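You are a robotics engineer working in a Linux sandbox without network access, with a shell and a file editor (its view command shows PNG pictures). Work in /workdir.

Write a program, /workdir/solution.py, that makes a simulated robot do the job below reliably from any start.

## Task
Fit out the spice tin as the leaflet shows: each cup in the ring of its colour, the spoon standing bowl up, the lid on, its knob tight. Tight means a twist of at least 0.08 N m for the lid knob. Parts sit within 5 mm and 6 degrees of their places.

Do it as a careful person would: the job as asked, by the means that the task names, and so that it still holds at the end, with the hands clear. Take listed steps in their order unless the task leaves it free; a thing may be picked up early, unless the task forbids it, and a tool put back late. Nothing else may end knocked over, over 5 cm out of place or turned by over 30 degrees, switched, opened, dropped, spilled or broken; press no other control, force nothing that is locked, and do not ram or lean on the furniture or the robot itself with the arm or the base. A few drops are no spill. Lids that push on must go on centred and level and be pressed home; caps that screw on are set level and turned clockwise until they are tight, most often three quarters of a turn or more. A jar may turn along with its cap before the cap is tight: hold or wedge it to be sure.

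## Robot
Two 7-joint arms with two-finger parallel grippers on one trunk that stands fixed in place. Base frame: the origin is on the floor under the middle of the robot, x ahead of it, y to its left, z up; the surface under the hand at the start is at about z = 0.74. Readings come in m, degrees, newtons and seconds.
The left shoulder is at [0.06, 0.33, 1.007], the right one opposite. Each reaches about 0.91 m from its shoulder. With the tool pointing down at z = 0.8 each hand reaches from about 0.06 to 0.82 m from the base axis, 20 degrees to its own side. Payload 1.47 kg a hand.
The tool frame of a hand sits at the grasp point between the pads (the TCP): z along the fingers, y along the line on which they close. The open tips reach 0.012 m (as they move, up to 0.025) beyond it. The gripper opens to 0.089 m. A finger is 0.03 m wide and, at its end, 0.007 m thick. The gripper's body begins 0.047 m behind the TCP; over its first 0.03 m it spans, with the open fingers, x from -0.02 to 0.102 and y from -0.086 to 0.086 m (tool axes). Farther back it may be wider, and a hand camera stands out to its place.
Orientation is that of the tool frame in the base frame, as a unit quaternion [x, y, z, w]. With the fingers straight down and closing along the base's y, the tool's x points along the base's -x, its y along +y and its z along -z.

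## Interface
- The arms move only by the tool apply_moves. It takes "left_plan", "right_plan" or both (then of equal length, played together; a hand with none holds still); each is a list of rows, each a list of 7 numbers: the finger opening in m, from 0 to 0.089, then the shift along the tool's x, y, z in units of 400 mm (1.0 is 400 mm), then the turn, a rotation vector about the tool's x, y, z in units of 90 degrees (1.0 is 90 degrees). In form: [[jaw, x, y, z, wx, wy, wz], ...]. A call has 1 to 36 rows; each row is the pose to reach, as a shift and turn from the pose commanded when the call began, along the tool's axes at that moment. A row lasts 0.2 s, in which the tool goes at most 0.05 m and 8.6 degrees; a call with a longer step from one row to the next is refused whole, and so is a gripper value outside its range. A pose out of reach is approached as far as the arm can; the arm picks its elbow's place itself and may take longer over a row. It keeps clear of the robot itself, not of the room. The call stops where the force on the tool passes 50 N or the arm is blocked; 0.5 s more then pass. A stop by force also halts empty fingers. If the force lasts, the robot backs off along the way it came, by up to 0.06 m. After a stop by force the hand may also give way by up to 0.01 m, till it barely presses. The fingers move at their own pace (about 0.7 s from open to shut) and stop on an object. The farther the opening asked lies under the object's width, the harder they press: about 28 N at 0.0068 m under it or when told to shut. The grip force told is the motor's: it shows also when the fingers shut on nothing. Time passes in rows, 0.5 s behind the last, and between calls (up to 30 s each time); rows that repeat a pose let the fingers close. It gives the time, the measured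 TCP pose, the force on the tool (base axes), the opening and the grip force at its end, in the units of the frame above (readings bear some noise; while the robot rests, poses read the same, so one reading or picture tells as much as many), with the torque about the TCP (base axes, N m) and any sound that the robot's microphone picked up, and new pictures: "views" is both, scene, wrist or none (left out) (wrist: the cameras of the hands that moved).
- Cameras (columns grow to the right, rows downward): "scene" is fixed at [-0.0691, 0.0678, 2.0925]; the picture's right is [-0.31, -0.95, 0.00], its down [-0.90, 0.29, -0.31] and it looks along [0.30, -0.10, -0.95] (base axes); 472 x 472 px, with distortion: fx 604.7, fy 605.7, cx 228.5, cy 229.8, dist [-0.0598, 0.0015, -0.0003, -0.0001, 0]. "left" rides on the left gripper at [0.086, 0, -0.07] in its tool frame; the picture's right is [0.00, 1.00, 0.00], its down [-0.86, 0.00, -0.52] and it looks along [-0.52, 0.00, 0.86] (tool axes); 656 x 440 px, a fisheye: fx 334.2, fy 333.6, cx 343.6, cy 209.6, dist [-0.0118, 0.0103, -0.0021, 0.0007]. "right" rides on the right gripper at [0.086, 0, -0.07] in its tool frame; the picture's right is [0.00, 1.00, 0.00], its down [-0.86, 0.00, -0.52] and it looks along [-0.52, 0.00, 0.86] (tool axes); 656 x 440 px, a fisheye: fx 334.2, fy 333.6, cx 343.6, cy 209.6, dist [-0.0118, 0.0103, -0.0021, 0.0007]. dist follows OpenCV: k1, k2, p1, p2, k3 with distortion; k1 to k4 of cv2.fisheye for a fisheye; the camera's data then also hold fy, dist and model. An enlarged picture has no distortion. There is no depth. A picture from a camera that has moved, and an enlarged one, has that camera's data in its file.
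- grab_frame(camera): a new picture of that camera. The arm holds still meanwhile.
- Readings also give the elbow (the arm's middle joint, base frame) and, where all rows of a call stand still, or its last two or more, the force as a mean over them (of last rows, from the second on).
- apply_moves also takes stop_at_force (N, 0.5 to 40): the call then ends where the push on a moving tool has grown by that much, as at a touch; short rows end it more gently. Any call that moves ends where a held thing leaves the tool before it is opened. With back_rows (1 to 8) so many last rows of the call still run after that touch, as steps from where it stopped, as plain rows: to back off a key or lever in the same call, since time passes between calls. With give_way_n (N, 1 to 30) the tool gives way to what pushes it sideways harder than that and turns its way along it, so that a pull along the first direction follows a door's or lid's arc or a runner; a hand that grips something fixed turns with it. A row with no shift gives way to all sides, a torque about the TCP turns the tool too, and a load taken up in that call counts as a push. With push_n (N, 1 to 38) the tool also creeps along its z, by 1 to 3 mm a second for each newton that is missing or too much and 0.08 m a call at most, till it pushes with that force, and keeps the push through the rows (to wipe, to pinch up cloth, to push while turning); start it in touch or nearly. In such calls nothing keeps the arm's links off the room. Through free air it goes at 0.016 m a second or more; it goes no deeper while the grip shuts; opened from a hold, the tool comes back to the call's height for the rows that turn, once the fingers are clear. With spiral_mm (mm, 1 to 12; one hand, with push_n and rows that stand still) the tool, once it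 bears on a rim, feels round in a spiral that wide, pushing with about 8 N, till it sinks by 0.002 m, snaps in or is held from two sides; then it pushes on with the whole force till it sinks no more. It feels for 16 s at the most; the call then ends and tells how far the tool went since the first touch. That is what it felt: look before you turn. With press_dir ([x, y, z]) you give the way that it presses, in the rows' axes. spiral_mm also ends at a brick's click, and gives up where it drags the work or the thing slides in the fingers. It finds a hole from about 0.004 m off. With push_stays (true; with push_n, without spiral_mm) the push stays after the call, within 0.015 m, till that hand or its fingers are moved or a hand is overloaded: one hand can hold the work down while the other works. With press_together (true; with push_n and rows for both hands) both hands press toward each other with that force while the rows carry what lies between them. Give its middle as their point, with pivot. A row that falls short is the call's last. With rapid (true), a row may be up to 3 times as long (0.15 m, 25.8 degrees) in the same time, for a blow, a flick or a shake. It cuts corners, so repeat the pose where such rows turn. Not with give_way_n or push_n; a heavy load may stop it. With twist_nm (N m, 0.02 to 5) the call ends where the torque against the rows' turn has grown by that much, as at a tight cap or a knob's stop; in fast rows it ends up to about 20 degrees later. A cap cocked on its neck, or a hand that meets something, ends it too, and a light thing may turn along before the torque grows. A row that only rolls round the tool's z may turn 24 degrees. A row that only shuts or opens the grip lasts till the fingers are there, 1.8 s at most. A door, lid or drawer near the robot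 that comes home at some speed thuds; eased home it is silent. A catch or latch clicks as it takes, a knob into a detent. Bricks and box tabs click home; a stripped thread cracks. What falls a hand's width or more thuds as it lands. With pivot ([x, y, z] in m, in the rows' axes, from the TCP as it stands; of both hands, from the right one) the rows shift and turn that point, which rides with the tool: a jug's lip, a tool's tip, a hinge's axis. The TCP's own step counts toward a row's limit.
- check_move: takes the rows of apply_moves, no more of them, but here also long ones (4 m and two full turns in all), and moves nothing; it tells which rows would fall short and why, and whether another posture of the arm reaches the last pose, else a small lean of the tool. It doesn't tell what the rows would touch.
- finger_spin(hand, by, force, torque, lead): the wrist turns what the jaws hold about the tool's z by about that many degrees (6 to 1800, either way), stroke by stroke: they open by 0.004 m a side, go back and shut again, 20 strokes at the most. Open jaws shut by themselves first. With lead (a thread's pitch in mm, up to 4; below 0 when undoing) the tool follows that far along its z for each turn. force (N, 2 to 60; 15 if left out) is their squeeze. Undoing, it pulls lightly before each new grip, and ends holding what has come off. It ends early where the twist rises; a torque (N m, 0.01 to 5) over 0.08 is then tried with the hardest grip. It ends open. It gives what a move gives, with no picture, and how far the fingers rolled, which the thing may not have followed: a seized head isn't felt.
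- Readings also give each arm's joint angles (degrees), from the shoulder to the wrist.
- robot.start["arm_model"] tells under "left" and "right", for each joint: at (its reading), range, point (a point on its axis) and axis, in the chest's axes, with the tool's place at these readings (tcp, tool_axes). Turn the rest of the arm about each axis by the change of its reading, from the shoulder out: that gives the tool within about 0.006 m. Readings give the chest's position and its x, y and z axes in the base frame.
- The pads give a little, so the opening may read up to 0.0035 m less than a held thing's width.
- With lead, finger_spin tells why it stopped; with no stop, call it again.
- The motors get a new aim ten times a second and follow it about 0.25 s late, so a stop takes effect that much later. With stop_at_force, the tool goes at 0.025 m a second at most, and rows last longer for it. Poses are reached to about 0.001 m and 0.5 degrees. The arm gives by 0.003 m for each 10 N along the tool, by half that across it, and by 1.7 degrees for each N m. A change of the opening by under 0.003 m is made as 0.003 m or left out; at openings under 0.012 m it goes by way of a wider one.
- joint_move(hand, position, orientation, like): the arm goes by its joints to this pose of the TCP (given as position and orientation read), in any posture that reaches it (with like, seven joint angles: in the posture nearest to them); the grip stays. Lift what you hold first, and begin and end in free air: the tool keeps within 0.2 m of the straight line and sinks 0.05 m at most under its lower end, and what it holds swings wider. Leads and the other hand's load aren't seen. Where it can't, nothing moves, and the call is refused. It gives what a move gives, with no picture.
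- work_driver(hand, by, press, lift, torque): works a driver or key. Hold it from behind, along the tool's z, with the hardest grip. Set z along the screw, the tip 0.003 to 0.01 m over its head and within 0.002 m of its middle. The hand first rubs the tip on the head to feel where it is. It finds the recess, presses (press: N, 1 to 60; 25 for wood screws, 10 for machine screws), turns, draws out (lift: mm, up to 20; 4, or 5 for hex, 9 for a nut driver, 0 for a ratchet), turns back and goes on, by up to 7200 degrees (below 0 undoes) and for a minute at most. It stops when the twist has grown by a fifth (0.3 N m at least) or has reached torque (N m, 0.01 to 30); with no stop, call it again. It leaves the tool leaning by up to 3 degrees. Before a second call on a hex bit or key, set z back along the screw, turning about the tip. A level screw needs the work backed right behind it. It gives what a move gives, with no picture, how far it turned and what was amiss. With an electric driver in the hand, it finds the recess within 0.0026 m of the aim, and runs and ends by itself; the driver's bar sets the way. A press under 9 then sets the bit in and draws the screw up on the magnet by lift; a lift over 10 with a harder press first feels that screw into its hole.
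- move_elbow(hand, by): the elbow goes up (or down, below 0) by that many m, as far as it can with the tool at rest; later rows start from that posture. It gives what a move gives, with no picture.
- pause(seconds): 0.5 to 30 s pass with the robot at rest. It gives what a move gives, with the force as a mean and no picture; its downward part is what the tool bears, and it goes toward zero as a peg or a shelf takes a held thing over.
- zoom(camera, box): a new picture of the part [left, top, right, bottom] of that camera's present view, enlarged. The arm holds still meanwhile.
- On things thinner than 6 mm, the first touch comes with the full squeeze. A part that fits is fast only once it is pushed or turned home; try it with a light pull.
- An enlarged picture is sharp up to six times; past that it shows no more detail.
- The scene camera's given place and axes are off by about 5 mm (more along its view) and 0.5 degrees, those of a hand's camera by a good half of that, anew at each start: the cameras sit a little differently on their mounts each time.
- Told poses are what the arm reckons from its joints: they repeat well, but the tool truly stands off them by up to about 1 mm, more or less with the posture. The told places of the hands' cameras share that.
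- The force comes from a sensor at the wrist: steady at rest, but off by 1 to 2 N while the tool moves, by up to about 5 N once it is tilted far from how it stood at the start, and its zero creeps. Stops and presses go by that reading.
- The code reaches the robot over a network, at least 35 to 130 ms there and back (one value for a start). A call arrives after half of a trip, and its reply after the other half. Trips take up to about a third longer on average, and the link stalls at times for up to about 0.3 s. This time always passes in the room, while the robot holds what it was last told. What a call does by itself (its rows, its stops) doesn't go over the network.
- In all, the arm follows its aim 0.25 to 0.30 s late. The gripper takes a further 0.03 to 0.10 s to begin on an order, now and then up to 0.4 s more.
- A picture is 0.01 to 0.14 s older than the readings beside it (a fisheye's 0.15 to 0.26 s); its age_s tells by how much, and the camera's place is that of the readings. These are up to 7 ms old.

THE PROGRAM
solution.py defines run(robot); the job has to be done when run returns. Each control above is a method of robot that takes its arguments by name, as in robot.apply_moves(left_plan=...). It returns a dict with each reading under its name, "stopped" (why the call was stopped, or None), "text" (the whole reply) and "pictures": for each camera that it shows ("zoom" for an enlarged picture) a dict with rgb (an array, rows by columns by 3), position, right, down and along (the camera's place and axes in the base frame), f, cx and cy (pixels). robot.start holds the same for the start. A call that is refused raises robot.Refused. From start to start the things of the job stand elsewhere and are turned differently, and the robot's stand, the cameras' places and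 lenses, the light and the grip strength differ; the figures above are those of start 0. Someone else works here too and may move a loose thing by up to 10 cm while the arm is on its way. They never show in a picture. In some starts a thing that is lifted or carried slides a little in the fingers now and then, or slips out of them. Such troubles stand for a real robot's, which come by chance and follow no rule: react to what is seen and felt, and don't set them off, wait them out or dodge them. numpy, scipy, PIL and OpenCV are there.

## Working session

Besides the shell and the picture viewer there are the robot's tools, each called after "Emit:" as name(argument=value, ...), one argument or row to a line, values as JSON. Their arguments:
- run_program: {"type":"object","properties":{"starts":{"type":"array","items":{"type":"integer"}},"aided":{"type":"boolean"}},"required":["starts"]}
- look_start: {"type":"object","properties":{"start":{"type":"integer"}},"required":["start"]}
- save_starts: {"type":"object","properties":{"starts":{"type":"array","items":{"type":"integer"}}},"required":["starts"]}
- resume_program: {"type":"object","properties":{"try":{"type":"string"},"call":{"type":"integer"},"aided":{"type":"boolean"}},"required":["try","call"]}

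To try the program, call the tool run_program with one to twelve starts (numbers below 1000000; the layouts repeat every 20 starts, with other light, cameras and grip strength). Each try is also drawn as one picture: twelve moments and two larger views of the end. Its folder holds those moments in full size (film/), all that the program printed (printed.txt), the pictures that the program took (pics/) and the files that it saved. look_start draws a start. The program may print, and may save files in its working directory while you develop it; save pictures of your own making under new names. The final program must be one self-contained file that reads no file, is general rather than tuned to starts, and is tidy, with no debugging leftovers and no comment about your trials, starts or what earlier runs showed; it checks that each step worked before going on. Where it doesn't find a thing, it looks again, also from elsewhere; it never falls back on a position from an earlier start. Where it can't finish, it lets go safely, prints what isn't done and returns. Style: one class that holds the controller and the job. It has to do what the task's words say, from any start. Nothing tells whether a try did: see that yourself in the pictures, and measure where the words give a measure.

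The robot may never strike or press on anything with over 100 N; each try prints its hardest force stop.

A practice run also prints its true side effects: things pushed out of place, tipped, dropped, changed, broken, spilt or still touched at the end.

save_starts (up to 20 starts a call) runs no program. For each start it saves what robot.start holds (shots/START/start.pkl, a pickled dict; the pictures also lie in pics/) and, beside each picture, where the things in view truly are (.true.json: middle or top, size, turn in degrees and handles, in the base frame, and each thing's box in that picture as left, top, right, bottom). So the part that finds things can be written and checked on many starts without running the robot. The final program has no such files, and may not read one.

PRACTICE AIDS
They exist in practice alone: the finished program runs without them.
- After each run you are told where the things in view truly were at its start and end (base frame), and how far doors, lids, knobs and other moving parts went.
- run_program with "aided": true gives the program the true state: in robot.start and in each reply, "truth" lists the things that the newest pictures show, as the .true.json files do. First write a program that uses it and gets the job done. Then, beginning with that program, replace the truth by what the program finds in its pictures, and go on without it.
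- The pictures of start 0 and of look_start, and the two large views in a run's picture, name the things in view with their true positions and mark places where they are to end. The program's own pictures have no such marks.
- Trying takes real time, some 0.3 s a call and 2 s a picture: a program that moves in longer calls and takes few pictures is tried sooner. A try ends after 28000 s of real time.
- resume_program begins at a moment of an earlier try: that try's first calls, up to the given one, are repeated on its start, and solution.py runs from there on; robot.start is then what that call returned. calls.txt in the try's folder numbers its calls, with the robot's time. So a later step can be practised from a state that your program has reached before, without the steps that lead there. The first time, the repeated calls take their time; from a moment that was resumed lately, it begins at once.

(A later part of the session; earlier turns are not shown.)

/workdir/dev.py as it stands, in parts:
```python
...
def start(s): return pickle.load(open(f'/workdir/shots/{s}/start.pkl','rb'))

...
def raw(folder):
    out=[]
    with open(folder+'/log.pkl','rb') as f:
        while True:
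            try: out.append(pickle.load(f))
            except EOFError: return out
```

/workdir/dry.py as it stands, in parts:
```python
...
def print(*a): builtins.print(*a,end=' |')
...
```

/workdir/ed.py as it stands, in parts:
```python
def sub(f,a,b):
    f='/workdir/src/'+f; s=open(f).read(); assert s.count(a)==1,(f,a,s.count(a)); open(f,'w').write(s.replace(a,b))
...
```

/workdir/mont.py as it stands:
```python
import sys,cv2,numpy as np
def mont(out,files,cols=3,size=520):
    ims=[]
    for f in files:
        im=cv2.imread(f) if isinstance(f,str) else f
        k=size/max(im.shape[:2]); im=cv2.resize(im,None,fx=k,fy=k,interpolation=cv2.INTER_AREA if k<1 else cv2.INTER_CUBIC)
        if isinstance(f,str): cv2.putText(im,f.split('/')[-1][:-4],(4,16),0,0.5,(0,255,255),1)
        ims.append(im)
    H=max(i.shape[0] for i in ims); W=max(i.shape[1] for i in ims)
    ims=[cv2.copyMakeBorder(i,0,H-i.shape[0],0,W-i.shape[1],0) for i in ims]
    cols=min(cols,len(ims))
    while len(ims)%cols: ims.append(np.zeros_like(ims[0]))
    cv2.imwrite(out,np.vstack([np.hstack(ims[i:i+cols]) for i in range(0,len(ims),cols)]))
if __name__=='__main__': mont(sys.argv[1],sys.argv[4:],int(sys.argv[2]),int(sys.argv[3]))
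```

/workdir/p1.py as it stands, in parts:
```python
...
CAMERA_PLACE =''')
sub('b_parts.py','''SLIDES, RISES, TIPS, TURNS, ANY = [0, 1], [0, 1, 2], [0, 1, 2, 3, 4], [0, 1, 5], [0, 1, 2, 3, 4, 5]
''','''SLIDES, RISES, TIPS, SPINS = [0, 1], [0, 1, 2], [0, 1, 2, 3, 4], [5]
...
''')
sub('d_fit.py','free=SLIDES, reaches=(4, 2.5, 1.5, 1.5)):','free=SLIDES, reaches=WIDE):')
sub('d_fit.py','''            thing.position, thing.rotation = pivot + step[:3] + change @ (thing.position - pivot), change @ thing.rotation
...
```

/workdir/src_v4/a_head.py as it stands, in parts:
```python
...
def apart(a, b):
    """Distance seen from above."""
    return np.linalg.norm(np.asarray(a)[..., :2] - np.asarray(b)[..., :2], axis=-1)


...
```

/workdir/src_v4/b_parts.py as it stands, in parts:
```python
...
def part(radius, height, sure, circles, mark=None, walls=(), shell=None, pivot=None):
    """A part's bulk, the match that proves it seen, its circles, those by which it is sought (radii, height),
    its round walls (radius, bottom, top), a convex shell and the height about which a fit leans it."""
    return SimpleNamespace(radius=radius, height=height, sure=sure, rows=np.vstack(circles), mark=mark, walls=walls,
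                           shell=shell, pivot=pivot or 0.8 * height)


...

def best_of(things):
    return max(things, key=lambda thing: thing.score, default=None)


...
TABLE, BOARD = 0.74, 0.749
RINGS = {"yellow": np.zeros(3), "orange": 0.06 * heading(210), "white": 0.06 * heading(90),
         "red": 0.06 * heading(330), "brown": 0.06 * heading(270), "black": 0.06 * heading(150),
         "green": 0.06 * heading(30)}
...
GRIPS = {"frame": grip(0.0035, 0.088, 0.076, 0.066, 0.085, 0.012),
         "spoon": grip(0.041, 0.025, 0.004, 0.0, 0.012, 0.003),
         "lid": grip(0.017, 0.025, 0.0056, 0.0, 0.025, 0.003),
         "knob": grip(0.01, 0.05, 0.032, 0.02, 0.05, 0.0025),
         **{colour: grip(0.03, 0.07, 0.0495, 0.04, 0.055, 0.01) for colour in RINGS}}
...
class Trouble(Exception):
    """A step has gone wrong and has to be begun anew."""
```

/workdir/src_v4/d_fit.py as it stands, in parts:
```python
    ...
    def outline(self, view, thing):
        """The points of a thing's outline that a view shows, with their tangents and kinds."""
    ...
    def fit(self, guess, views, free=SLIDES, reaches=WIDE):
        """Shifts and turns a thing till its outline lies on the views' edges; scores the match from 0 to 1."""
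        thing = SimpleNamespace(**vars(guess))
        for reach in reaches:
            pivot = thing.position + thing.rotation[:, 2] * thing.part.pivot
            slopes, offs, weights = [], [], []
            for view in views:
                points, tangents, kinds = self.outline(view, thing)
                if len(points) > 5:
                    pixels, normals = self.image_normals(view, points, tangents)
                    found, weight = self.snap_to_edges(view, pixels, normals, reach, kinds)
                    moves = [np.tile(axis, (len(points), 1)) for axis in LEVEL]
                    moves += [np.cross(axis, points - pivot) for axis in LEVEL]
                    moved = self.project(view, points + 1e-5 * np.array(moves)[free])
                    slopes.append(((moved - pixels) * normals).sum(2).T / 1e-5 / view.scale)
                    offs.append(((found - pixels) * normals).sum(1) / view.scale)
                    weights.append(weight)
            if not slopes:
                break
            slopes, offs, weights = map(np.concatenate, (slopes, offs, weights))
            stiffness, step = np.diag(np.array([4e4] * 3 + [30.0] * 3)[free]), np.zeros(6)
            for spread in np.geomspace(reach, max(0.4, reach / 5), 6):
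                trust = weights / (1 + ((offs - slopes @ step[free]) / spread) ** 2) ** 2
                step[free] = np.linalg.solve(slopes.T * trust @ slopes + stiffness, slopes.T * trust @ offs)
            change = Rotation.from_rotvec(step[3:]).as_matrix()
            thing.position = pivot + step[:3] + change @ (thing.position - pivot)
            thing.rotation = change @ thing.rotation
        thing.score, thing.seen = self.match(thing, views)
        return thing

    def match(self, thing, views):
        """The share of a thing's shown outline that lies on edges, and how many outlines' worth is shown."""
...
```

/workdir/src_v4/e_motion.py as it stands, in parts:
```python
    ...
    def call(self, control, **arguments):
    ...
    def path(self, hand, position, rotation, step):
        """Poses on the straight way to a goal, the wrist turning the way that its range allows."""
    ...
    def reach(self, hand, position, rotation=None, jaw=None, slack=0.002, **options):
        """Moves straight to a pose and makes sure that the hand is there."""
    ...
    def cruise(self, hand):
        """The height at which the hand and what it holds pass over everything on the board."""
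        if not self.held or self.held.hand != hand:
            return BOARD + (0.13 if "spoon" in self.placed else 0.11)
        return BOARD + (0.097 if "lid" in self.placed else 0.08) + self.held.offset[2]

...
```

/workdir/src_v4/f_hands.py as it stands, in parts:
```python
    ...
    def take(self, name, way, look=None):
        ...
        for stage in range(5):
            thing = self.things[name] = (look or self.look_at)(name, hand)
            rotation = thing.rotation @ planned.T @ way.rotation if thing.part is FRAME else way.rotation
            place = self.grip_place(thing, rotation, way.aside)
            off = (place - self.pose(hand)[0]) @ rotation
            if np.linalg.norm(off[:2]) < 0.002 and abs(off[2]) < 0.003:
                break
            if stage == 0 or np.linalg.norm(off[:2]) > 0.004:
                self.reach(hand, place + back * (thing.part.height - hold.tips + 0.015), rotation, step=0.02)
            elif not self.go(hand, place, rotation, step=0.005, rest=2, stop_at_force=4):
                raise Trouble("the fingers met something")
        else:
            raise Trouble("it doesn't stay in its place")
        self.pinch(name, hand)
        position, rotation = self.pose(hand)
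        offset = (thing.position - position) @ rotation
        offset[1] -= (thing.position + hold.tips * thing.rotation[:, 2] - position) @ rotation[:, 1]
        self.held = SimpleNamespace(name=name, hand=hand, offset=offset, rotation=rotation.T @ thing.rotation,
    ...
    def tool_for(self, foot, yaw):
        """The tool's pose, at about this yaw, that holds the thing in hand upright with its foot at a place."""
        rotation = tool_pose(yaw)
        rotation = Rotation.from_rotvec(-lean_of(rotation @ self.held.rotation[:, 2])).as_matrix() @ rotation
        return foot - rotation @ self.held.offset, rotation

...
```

```bash
cd /workdir && P=runs/024_start240/pics && python3 mont.py v.png 2 656 $P/182_left.png $P/194_right.png $P/204_right.png $P/257_right.png; python3 - <<'E'
from dev import *
log=raw('runs/024_start240')
print([t for t in log[152][2]['truth'] if 'pepper' in t['name']])
print(log[148][2]['text'][:700])
E
```

```text
[{'name': 'peppercorn cup', 'centre': [0.405, -0.028, 0.785], 'size': [0.05, 0.05, 0.044], 'yaw': 118.0, 'tilt': 82, 'foot_top_z': [0.753, 0.818]}]
clock: 234.4
left_position: [0.3005, 0.5205, 1.0401]
left_orientation: [0.859, -0.511, 0.0, 0.0]
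left_ft_force: [-0.1, 0.2, 0.3]
left_moment: [-0.05, -0.02, 0.01]
left_finger_gap: 0.0888
left_gripper_force: 0.1
left_joint angles: [2.4, -40.7, -29.7, 134.7, -19.0, 82.5, -79.9]
left_elbow: [-0.0949, 0.363, 1.2589]
right_position: [0.3999, -0.0251, 0.8812]
right_orientation: [0.261, 0.965, 0.0, 0.002]
right_ft_force: [-0.1, 0.0, -0.4]
right_moment: [0.0, -0.01, -0.01]
right_finger_gap: 0.0396
right_gripper_force: 0.1
right_joint angles: [27.9, 3.9, 14.3, 127.7, -1.5, 48.4, -106.6]
right_elbow: [0.1159, -0.2861, 1.296]
right joints allow a turn about the tool's z of: [280.0, -70.0]
chest positio
```

View /workdir/v.png

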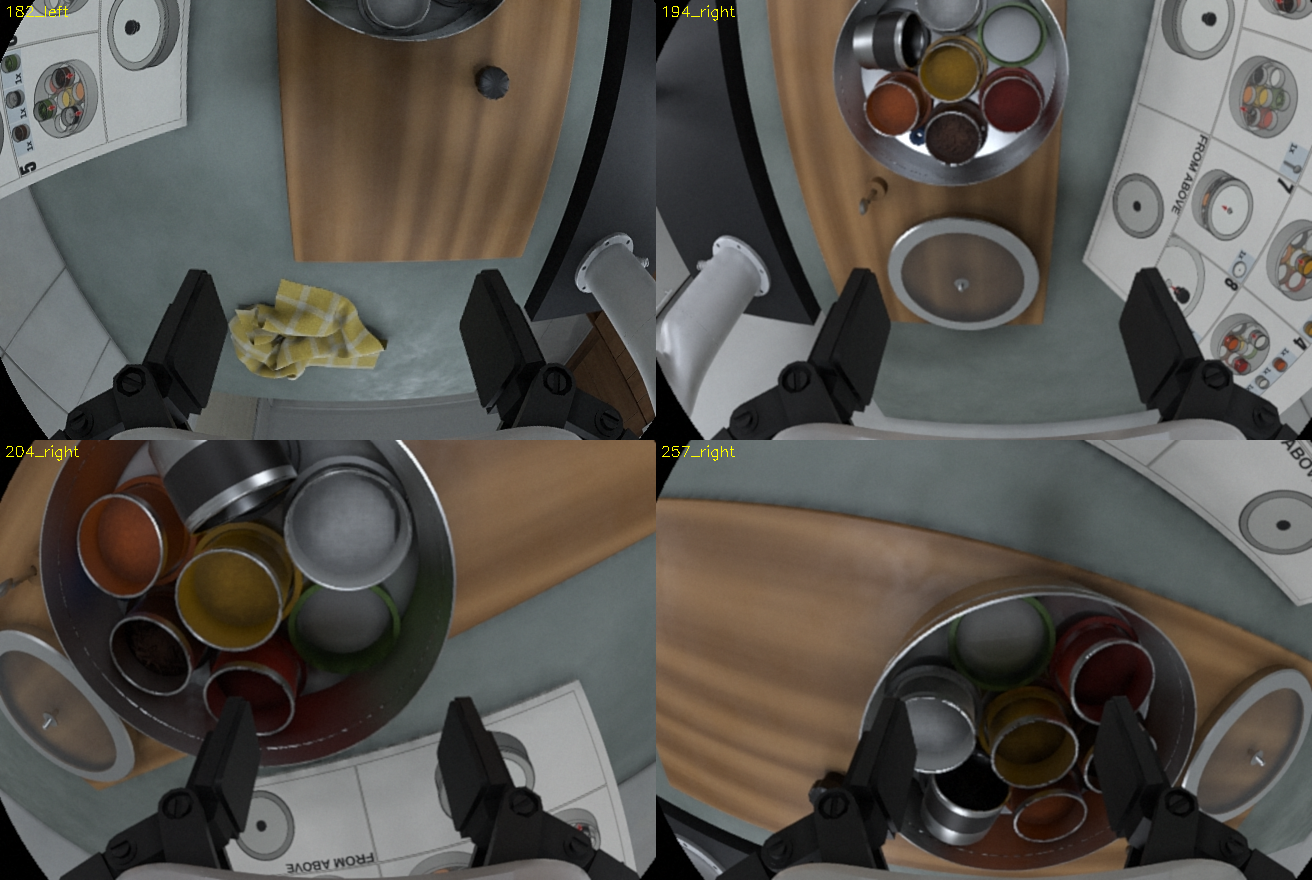

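```bash
cd /workdir && f(){ awk -v a=$2 -v b=$3 '$1>=a && $1<=b' runs/024_start$1/dbg.txt | sed -e 's/ s -1.00\/-1.00//g' -e 's/tilt 0.0//g' | cut -c1-${4:-200}; }; echo 243; f 243 270 375 130; python3 tl.py 024_start243 283 306 spoon | cut -c1-200; echo 244; python3 tl.py 024_start244 145 163 salt | cut -c1-200;  f 244 140 300 130
```

```text
243
272    lower green -0.0004 [-0.2, 0.0, 0.7]
276    fit green [ 0.5092 -0.0766  0.752 ]  s 0.71/0.47
276    way right 0.0 -90 
280    fit frame [ 0.4563 -0.1069  0.752 ]  s 0.53/0.24
280    spoon_in [ 0.4193 -0.1733  0.752 ] None
282    fit holder [ 0.3613 -0.2349  0.749 ]  s 0.53/0.82
282    spoon_in [ 0.3613 -0.2349  0.749 ] ('spoon [ 0.3612 -0.235   0.749 ] tilt 0.6 s 0.36/6.25', array([0.3, 0.5]))
294    fit frame [ 0.4572 -0.1071  0.752 ]  s 0.62/0.53
299    lower spoon -0.0041 [-0.3, 0.4, 0.5]
304    spoon_in [ 0.4202 -0.1735  0.752 ] ('spoon [ 0.4203 -0.1743  0.7521] tilt 6.9 s 0.42/6.25', array([-0.9,  6.8]))
304 Step 'spoon': it doesn't stand upright in its socket.
341    fit frame [ 0.457  -0.1071  0.752 ]  s 0.65/1.98
341    survey tin [ 0.4563 -0.1101  0.749 ]  s 0.70/2.96; frame [ 0.457  -0.1071  0.752 ] ; brown [ 0.4572 -0.1671  0.752 ]  s 0.7
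341    way right 0.0 -90 
353    fit frame [ 0.4567 -0.1067  0.752 ]  s 0.56/0.23
353    spoon_in [ 0.4195 -0.1733  0.752 ] ('spoon [ 0.4195 -0.1733  0.752 ] tilt 0.1 s 0.48/6.25', array([-0. ,  0.1]))
355    fit holder [ 0.3613 -0.2352  0.749 ]  s 0.65/0.82
355    spoon_in [ 0.3613 -0.2352  0.749 ] None
355    way right 0.0 -255 
364    fit tin [ 0.4563 -0.1099  0.749 ]  s 0.73/0.83
364    fit frame [ 0.4575 -0.1074  0.752 ]  s 0.64/0.61
367    fit lid [ 0.456  -0.3549  0.749 ]  s 0.72/0.87
369    fit lid [ 0.4563 -0.3547  0.749 ]  s 0.79/0.71
371    fit lid [ 0.4559 -0.3548  0.749 ]  s 0.76/0.60
181 284.0 r 4  [0.3608, -0.2272, 0.859] yaw -90 lean [-0. -0.] F [0.4, 0.2, 0.6] gap 0.0245 g 0.2  
182 285.1 r 2  [0.3612, -0.2268, 0.8441] yaw -90 lean [ 0. -0.] F [-0.5, -0.2, 0.3] gap 0.0245 g 0.1  
183 287.4 r 8 {'stop_at_force': 4} [0.362, -0.2266, 0.8147] yaw -90 lean [ 0. -0.] F [-0.1, -0.1, 0.6] gap 0.0245 g 0.0  
184 289.1 r 3  [0.362, -0.2266, 0.8147] yaw -90 lean [ 0. -0.] F [0.1, -0.1, 0.4] gap 0.004 g 25.5  
185 290.6 r 4  [0.3614, -0.2273, 0.8396] yaw -90 lean [ 0. -0.] F [-0.2, 0.3, 0.4] gap 0.004 g 25.5  
        -> spice spoon (0.361, -0.236, 0.802) 0 -90.0
186 291.7 r 2  [0.3609, -0.2266, 0.8944] yaw -90 lean [ 0. -0.] F [-0.5, 0.2, 0.3] gap 0.004 g 25.9  
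        -> spice spoon (0.361, -0.235, 0.857) 0 -90.0
187 294.0 r 8  [0.4193, -0.164, 0.8945] yaw -90 lean [ 0. -0.] F [-0.1, -0.5, 0.5] gap 0.004 g 25.8  
        -> spice spoon (0.419, -0.172, 0.857) 0 -90.0
188 grab_frame right 
189 295.4 r 2  [0.421, -0.1653, 0.8945] yaw -90 lean [ 0. -0.] F [-0.3, -0.2, 0.5] gap 0.004 g 26.4  
        -> spice spoon (0.421, -0.174, 0.857) 0 -90.0
190 299.3 r 16 {'stop_at_force': 3} [0.4192, -0.1657, 0.8221] yaw -90 lean [-0.  0.] F [-0.3, 0.4, 0.5] gap 0.004 g 26.1  
        -> spice spoon (0.419, -0.174, 0.784) 0 -90.0
191 300.8 r 3  [0.4192, -0.1657, 0.822] yaw -90 lean [-0.  0.] F [-0.3, 0.5, 0.6] gap 0.0121 g 0.0  
        -> spice spoon (0.419, -0.174, 0.78) 0 -90.0
192 302.1 r 3  [0.4193, -0.1654, 0.8474] yaw -90 lean [-0.  0.] F [0.0, 0.0, 0.7] gap 0.0121 g 0.1  
193 302.9 r 1  [0.4188, -0.1652, 0.8587] yaw -90 lean [-0.  0.] F [0.2, -0.3, 0.6] gap 0.0121 g 0.1  
194 304.4 r 4  [0.4202, -0.2337, 0.8691] yaw -90 lean [-0.  0.] F [0.3, 0.4, 0.5] gap 0.0887 g 0.1  
195 zoom right 
244
81 145.1 l 18 {'stop_at_force': 3} [0.3982, -0.0449, 0.8046] yaw -150 lean [ 1. -0.] F [0.2, 0.0, 0.6] gap 0.0486 g 24.7 stopped in row 18 (left hand): the force on the tool changed by as muc 
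82 146.5 l 3  [0.3982, -0.0449, 0.8046] yaw -150 lean [ 1. -0.] F [0.0, 0.0, 0.0] gap 0.0547 g 0.1  
83 147.7 l 3  [0.3979, -0.0447, 0.8291] yaw -150 lean [ 1. -0.] F [0.1, 0.1, -0.3] gap 0.0547 g 0.0  
84 149.1 l 4  [0.3975, -0.0456, 0.8795] yaw -150 lean [ 1. -0.] F [0.0, 0.0, 0.0] gap 0.0699 g 0.1  
85 grab_frame left 
86 check_move  left hand would fall short: row 6, 7, 8, 9 (row 6: joint 2, 4 at its end (1 is at the shou
87 check_move  left hand would fall short: row 4, 5, 6, 7 (row 4: joint 2, 4 at its end (1 is at the shou
88 check_move  left hand would fall short: row 4, 5, 6 (row 4: joint 2, 4 at its end (1 is at the shoulde
89 check_move  left hand would fall short: row 4, 5, 6 (row 4: joint 2, 4 at its end (1 is at the shoulde
90 check_move  left hand would fall short: row 4, 5, 6, 7 (row 4: joint 2, 4 at its end (1 is at the shou
91 153.9 l 17  [0.2997, 0.5204, 1.0405] yaw 119 lean [ 0. -0.] F [0.4, 0.1, 0.1] gap 0.0889 g 0.1  
92 check_move  right hand would fall short: row 7, 8, 9 (row 7: the arm would meet the other arm; short b
93 check_move  right hand would fall short: row 7, 8, 9 (row 7: the arm would meet the other arm; short b
94 check_move  right hand would fall short: row 7, 8, 9 (row 7: the arm would meet the other arm; short b
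95 check_move  right hand would fall short: row 7, 8, 9 (row 7: the arm would meet the other arm; short b
96 check_move  right hand would fall short: row 7, 8, 9 (row 7: the arm would meet the other arm; short b
97 check_move  right hand would fall short: row 7, 8, 9 (row 7: the arm would meet the other arm; short b
98 check_move  left hand would fall short: row 4, 5 (row 4: joint 2, 4 at its end (1 is at the shoulder);
99 check_move  every row is in reach
100 158.0 l 14  [0.2343, 0.3254, 0.8586] yaw 180 lean [ 1. -3.] F [0.0, -0.2, -0.1] gap 0.0699 g 0.0  
101 grab_frame left 
102 159.0 l 3  [0.2347, 0.3251, 0.8576] yaw 180 lean [ 1. -2.] F [0.0, -0.1, -0.1] gap 0.0699 g 0.0  
103 159.8 l 3  [0.2347, 0.3252, 0.8576] yaw 180 lean [ 1. -2.] F [-0.1, 0.0, -0.1] gap 0.0699 g 0.0  
104 160.6 l 3  [0.2346, 0.3251, 0.8576] yaw 180 lean [ 1. -2.] F [0.0, -0.1, 0.0] gap 0.0699 g 0.1  
140    hand [-0.  -0.1 -0.3] orange [ 0.4042 -0.042   0.8281] tilt 0.5 s 0.63/0.42
140    fit frame [ 0.4549 -0.0118  0.752 ]  s 0.65/0.67
145    lower orange 0.0002 [0.2, 0.0, 0.6]
149    fit orange [ 0.4035 -0.0417  0.752 ]  s 0.69/0.56
154    way left 5.2 -180 True
158    fit white [0.2498 0.3251 0.7474] tilt 21.8 s 0.69/0.67
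161 Step 'white': the left arm fell short.
195    fit frame [ 0.4541 -0.0112  0.752 ]  s 0.55/2.61
195    survey tin [ 0.4554 -0.0097  0.749 ]  s 0.61/3.34; frame [ 0.4541 -0.0112  0.752 ] ; yellow [ 0.4541 -0.0112  0.752 ]  s 0.
195    way right 54.3 -15 True
212    fit white [ 0.5147 -0.0426  0.7241] tilt 11.8 s 0.27/0.40
212 Step 'white': white is not where it should be.
250    fit frame [ 0.4546 -0.0115  0.752 ]  s 0.61/4.00
250    survey tin [ 0.4556 -0.0098  0.749 ]  s 0.64/4.96; frame [ 0.4546 -0.0115  0.752 ] ; yellow [ 0.4546 -0.0115  0.752 ]  s 0.
269    way left 5.5 -180 True
274    fit white [0.25   0.3261 0.7485] tilt 21.9 s 0.70/0.67
275    fit white [0.2486 0.3262 0.7474] tilt 21.4 s 0.69/0.67
278    fit white [0.2494 0.3264 0.7481] tilt 22.1 s 0.72/0.67
282 set down white [0.33  0.225 0.749]
282    way left 0.0 60 
287    hand [-1.3 -0.   0.1] white [0.3301 0.2259 0.8289] tilt 0.6 s 0.61/0.44
293    lower white -0.0003 [-0.4, 0.2, 0.6]
```

```bash
cd /workdir && cat t13.py; python3 t13.py runs/024_start* | tail -30; grep -h "survey" runs/024_start236/dbg.txt | head -2 | sed -e 's/tilt 0.0//g' | cut -c1-1200
```

```text
from dev import *
from scipy.spatial.transform import Rotation
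import pickle
def raw(folder):
    out=[]
    with open(folder+'/log.pkl','rb') as f:
        while True:
            try: out.append(pickle.load(f))
            except EOFError: return out
for run in sys.argv[1:]:
    log=raw(run); T={}; held=None; out=[]
    for i,(n,k,o) in enumerate(log):
        if not isinstance(o,dict): continue
        fresh={t['name']:t for t in o.get('truth',[]) if 'centre' in t}; T.update(fresh)
        if n!='apply_moves': continue
        h='left' if 'left_plan' in k else 'right'
        p=np.array(o[h+'_position']); R=Rotation.from_quat(o[h+'_orientation']).as_matrix(); g=o[h+'_gripper_force']
        if g>8 and not held:
            name=min((x for x in T if x not in('spice tin','spice board')),key=lambda x:np.linalg.norm(np.array(T[x]['centre'])[:2]-p[:2])+(.05 if x=='cup frame' and o[h+'_finger_gap']<.06 else 0)+(.01 if 'cup' in x and x!='cup frame' and o[h+'_finger_gap']<.04 else 0)+(.01 if 'tin lid' in x and o[h+'_finger_gap']>.02 else 0))
            held=dict(name=name,off=(np.array(T[name]['centre'])-p)@R,gap=o[h+'_finger_gap'],g=g,mx=np.zeros(3),i=i,h=h,tilt=0,t0=T[name]['tilt'])
        elif held and g>8 and held['name'] in fresh and not k.get('push_n') and not k.get('stop_at_force'):
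            d=(np.array(fresh[held['name']]['centre'])-p)@R-held['off']
            if np.linalg.norm(d)>np.linalg.norm(held['mx']): held['mx']=d
            held['tilt']=max(held['tilt'],abs(fresh[held['name']]['tilt']-held['t0']))
        elif held and g<=8:
            lost='left the tool' in (o['stopped'] or '')
            if 'knob' in held['name'] and out and 'knob' in out[-1] and not lost and np.linalg.norm(held['mx'])<.002: pass
            else: out.append(f"{held['name'].split()[0] if 'cup' in held['name'] else held['name'].split()[-1]}/{held['h'][0]} {held['gap']*1000:.1f} {held['g']:.0f}N"+(f" SLID{(held['mx']*1000).round()} t{held['tilt']} @{held['i']}" if np.linalg.norm(held['mx'])>.002 else '')+(' LOST' if lost else ''))
            held=None
    print(run[-3:],'; '.join(out))
224 cup/l 76.3 27N; turmeric/l 48.8 24N; masala/l 48.8 28N; salt/l 49.7 25N; salt/l 49.7 24N; chilli/r 50.0 26N; clove/r 48.4 27N; peppercorn/r 50.0 26N; cardamom/r 50.0 25N; spoon/l 4.0 26N; lid/r 5.6 27N; knob/r 30.8 28N
236 cup/l 76.3 28N; turmeric/r 49.6 25N; masala/r 49.9 25N; salt/r 49.6 25N; chilli/r 49.9 26N; clove/r 49.9 25N; peppercorn/r 49.9 26N; cardamom/r 49.9 25N; spoon/l 4.0 26N; lid/r 5.6 27N SLID[-0.  1.  5.] t0 @241; knob/l 31.6 28N
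237 cup/l 76.4 25N; turmeric/r 49.9 23N; masala/r 48.3 20N; salt/l 49.7 23N; chilli/r 49.9 24N; clove/r 49.9 22N; peppercorn/r 49.9 22N; cardamom/r 49.7 21N; spoon/r 3.9 22N; lid/r 5.3 24N; knob/r 31.5 25N
238 cup/l 76.3 25N; turmeric/r 49.5 23N; masala/r 48.4 20N; salt/l 49.3 22N; chilli/r 48.4 20N; clove/r 48.8 20N; peppercorn/r 49.9 23N; cardamom/r 48.4 20N; spoon/r 4.0 23N; lid/r 5.3 24N; knob/r 30.8 24N
239 cup/r 76.4 28N; turmeric/r 49.1 24N; masala/r 48.9 28N; salt/r 48.4 28N; chilli/r 49.7 26N; clove/r 49.9 26N; peppercorn/r 49.7 25N; cardamom/r 49.9 25N; spoon/r 3.9 26N; lid/r 5.2 27N; knob/r 30.7 28N
240 cup/l 76.5 25N SLID[ 0. -0.  8.] t0 @32; turmeric/r 50.0 23N; masala/r 49.6 22N; salt/l 49.6 24N; chilli/r 50.0 23N; clove/r 48.4 24N; peppercorn/r 48.4 20N LOST; chilli/l 89.2 22N
241 cup/r 76.4 28N; turmeric/r 49.1 24N; masala/r 48.3 22N; salt/r 50.0 26N; chilli/r 49.1 22N; clove/r 48.3 22N; peppercorn/r 50.0 26N; cardamom/r 49.7 24N; spoon/r 4.1 26N; lid/r 5.7 27N; knob/r 32.1 28N
242 cup/r 76.4 27N; turmeric/r 49.6 26N; masala/r 49.9 26N; salt/r 48.8 27N; chilli/r 48.4 27N; clove/r 48.4 22N; peppercorn/r 49.6 25N; cardamom/r 48.4 23N; spoon/r 4.0 26N; lid/r 5.3 28N; knob/r 31.6 28N SLID[-1.  2.  0.] t0 @225
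243 cup/l 76.3 27N; turmeric/r 49.9 25N; masala/r 48.7 22N; salt/r 49.9 24N; chilli/r 49.3 24N; clove/r 48.4 23N; peppercorn/r 49.9 26N; cardamom/r 49.9 25N; spoon/r 4.0 26N; lid/r 5.3 27N; knob/r 31.6 28N
244 cup/l 76.4 28N; turmeric/l 50.2 26N; masala/l 48.6 24N; salt/l 49.8 25N; salt/l 49.0 24N; chilli/r 48.3 22N SLID[-1. -0.  5.] t1 @216; clove/r 48.3 22N; peppercorn/r 50.2 26N; cardamom/r 50.2 25N; spoon/l 4.2 26N; lid/r 5.7 27N; knob/r 30.8 27N SLID[-0. -0.  2.] t0 @333
245 cup/r 76.5 27N SLID[-0.  0.  3.] t1 @31; turmeric/r 50.0 26N; masala/r 49.0 24N; salt/r 50.0 26N; chilli/r 49.3 24N; clove/r 50.0 27N; peppercorn/r 50.0 25N; cardamom/r 48.3 28N; spoon/r 4.1 26N; lid/r 5.1 27N; knob/r 32.0 27N
246 cup/l 76.5 28N; turmeric/r 50.0 25N LOST; turmeric/r 50.0 27N; masala/r 48.5 27N; salt/l 48.8 23N; chilli/r 50.0 26N; clove/r 48.5 27N; peppercorn/r 48.8 24N; cardamom/r 50.0 25N; spoon/l 4.0 26N; lid/r 5.5 27N SLID[0. 0. 6.] t0 @243; knob/l 31.5 28N
47    survey tin [ 0.4562 -0.0097  0.749 ]  s 0.57/4.53; lid [ 0.4563 -0.2559  0.7482] tilt 0.5 s 0.88/4.65; frame [0.4442 0.1975 0.7479] tilt 0.2 s 0.69/4.50; green [ 0.3168 -0.2258  0.7486] tilt 1.0 s 0.83/2.92; yellow [ 0.2938 -0.3393  0.7496] tilt 1.0 s 0.80/3.06; orange [0.2937 0.1666 0.7488] tilt 0.8 s 0.79/2.52; red [0.2948 0.0783 0.7498] tilt 0.6 s 0.78/2.56; black [ 0.2613 -0.0215  0.75  ] tilt 1.1 s 0.73/2.77; brown [ 0.254  -0.1164  0.7503] tilt 2.2 s 0.72/2.40; white [0.2466 0.2414 0.7477] tilt 18.9 s 0.70/3.12; knob [0.2604 0.3391 0.749 ]  s 0.63/2.83
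323    survey tin [ 0.456  -0.0102  0.749 ]  s 0.68/3.18; frame [ 0.4551 -0.008   0.752 ]  s -1.00/-1.00; green [0.5071 0.022  0.752 ]  s 0.67/0.48; yellow [ 0.4551 -0.008   0.752 ]  s 0.64/0.59; orange [ 0.4032 -0.038   0.752 ]  s 0.76/0.56; red [ 0.5071 -0.038   0.752 ]  s 0.73/0.55; black [0.4032 0.022  0.752 ]  s 0.75/0.41; brown [ 0.4551 -0.068   0.752 ]  s 0.65/0.52; white [0.4551 0.052  0.752 ]  s 0.71/0.45; lid [ 0.4556 -0.2553  0.7487] tilt 0.1 s 0.94/3.93; knob [0.2602 0.3392 0.749 ]  s 0.64/3.03; holder [ 0.3605 -0.1354  0.749 ]  s 0.49/2.54; spoon [ 0.3605 -0.1354  0.749 ]  s -1.00/-1.00
```

```bash
cd /workdir && cat mk.py ed.py exp.py; cat logger.py | head -40
```

```text
"""dev build: logging proxy, prints go to dbg.txt, only troubles are printed. mk.py [n placed, for resume] [x,y] ; env HOOK=file adds test hooks"""
import sys,os
from dev import build
n=int(sys.argv[1]) if len(sys.argv)>1 else 0
src=build(out=None)+open('/workdir/logger.py').read()+open('/workdir/devjob.py').read()+(open(os.environ['HOOK']).read() if os.environ.get('HOOK') else '')+'''
def run(robot):
    log = _Log(robot)
    if robot.start.get('clock', 1) > 0:
        log.start = dict(log.pause(seconds=0.5), pictures={h: log.grab_frame(camera=h)['pictures'][h] for h in SIDE})
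    job = Dev(log)
    if robot.start.get('clock', 1) > 0:
        exec(%r)
    job.run()
''' % (open('/workdir/seed.py').read().replace('@N',str(n)).replace('@TIN',sys.argv[2] if len(sys.argv)>2 else '0,0'))
open('/workdir/solution.py','w').write(src)
def sub(f,a,b):
    f='/workdir/src/'+f; s=open(f).read(); assert s.count(a)==1,(f,a,s.count(a)); open(f,'w').write(s.replace(a,b))
def func(f,name,new):
    """replace a method"""
    import re
    f='/workdir/src/'+f; s=open(f).read()
    m=re.search(r'^    def '+name+r'\(.*?(?=^    def |^    @|^    # ---|^\S|\Z)',s,re.S|re.M); assert m,name
    tail=m.group(0)[len(m.group(0).rstrip('\n')):]
    open(f,'w').write(s[:m.start()]+(new.strip('\n')+tail if new.strip() else '')+s[m.end():])
"""exp.py body.py : solution.py = src + logger + experiment body (job, log, T() available)"""
import sys,textwrap
from dev import build
src=build(out=None)+open('/workdir/logger.py').read()+open('/workdir/devjob.py').read()+'''
def run(robot):
    log = _Log(robot)
    log.start = dict(log.pause(seconds=0.5), pictures={h: log.grab_frame(camera=h)['pictures'][h] for h in SIDE})
    job = Dev(log)
    def T(key, cam='scene'):
        return next((t for t in log.grab_frame(camera=cam).get('truth', []) if key in t['name']), None)
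'''+textwrap.indent(open(sys.argv[1]).read(),'    ')
open('/workdir/solution.py','w').write(src)


class _Log:
    def __init__(s, robot):
        import pickle
        s._r = robot; s.start = robot.start; s.Refused = robot.Refused; s._f = open('log.pkl', 'wb'); s._n = 0
        s._put('start', {}, robot.start)
    def _put(s, name, kw, o):
        import pickle
        if isinstance(o, dict) and o.get('pictures'):
            o = dict(o); o['pictures'] = {k: dict(p, rgb=cv2.imencode('.png', p['rgb'])[1]) for k, p in o['pictures'].items()}
        pickle.dump((name, kw, o), s._f); s._f.flush()
    def __getattr__(s, name):
        def f(**kw):
            try: o = getattr(s._r, name)(**kw)
            except s.Refused as e:
                s._put(name, kw, 'REFUSED ' + str(e)); raise
            s._put(name, kw, o); s._n += 1
            return o
        return f
```

```bash
cd /workdir && python3 - <<'E'
from ed import *
sub('d_fit.py','''        thing.score, thing.seen = self.match(thing, views)
        return thing
''','''        thing.score, thing.seen = self.match(thing, views) if lowest(thing) > TABLE - 0.006 else (0.0, 0.0)
        return thing
''')
sub('b_parts.py','''def best_of(things):''','''def lowest(thing):
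    """The height of the lowest point of a thing's outline."""
    return thing.position[2] + (thing.part.rows[:, :3] @ thing.rotation[2]).min()


def best_of(things):''')
sub('f_hands.py','''                self.reach(hand, place + back * (thing.part.height - hold.tips + 0.015), rotation, step=0.02)
''','''                over = thing.part.height - hold.tips + 0.015
                self.reach(hand, place + over * back, rotation, step=0.005, stop_at_force=8)
''')
E
cat > hook_drop.py <<'E'

import random
class Dev(Dev):
    dropped = ()
    WHAT = list(RINGS)
    def bring(s, foot, yaw, aim, play=0.0):
        name, hand = s.held.name, s.held.hand
        if not s.dropped:
            random.seed(str(s.robot.start['left_position']) + str(s.robot.start['pictures']['left']['f'])); s.dropped = list(RINGS)[:random.randrange(5)] + ['frame']
        if name in s.WHAT and name not in s.dropped and not play:
            s.dropped.append(name)
            position, rotation = s.tool_for(foot, yaw)
            poses = s.path(hand, np.array([*position[:2], s.cruise(hand)]), rotation, 0.035)[:30]
            rows = s.rows(hand, poses + poses[-1:] * 2)
            k = random.randrange(len(poses) // 3, len(poses))
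            for r in rows[k:]: r[0] = GRIPS[name].opening
            s.jaw[hand] = GRIPS[name].opening; s.held = None
            s.call('apply_moves', **{hand + '_plan': rows})
            o = s.call('pause', seconds=2)
            key = dict(yellow='turmeric', orange='masala', white='salt', red='chilli', brown='clove', black='pepper', green='cardamom').get(name, name)
            t = next((t for t in o.get('truth', []) if key in t['name']), None)
            tin = s.things['tin'].position
            print('DROP', name, k, len(poses), t and (t['centre'], t['tilt'], round(float(apart(t['centre'], tin)), 3)))
            s.fallen = t is None or t['tilt'] > 25
            raise Trouble('test drop')
        return super().bring(foot, yaw, aim, play)
    def survey(s):
        super().survey()
        if getattr(s, 'fallen', 0): raise SystemExit
    def run(s):
        try: super().run()
        except SystemExit: pass
    def put_spoon(s): raise SystemExit
E
HOOK=hook_drop.py python3 mk.py
```

```text
(no output)
```

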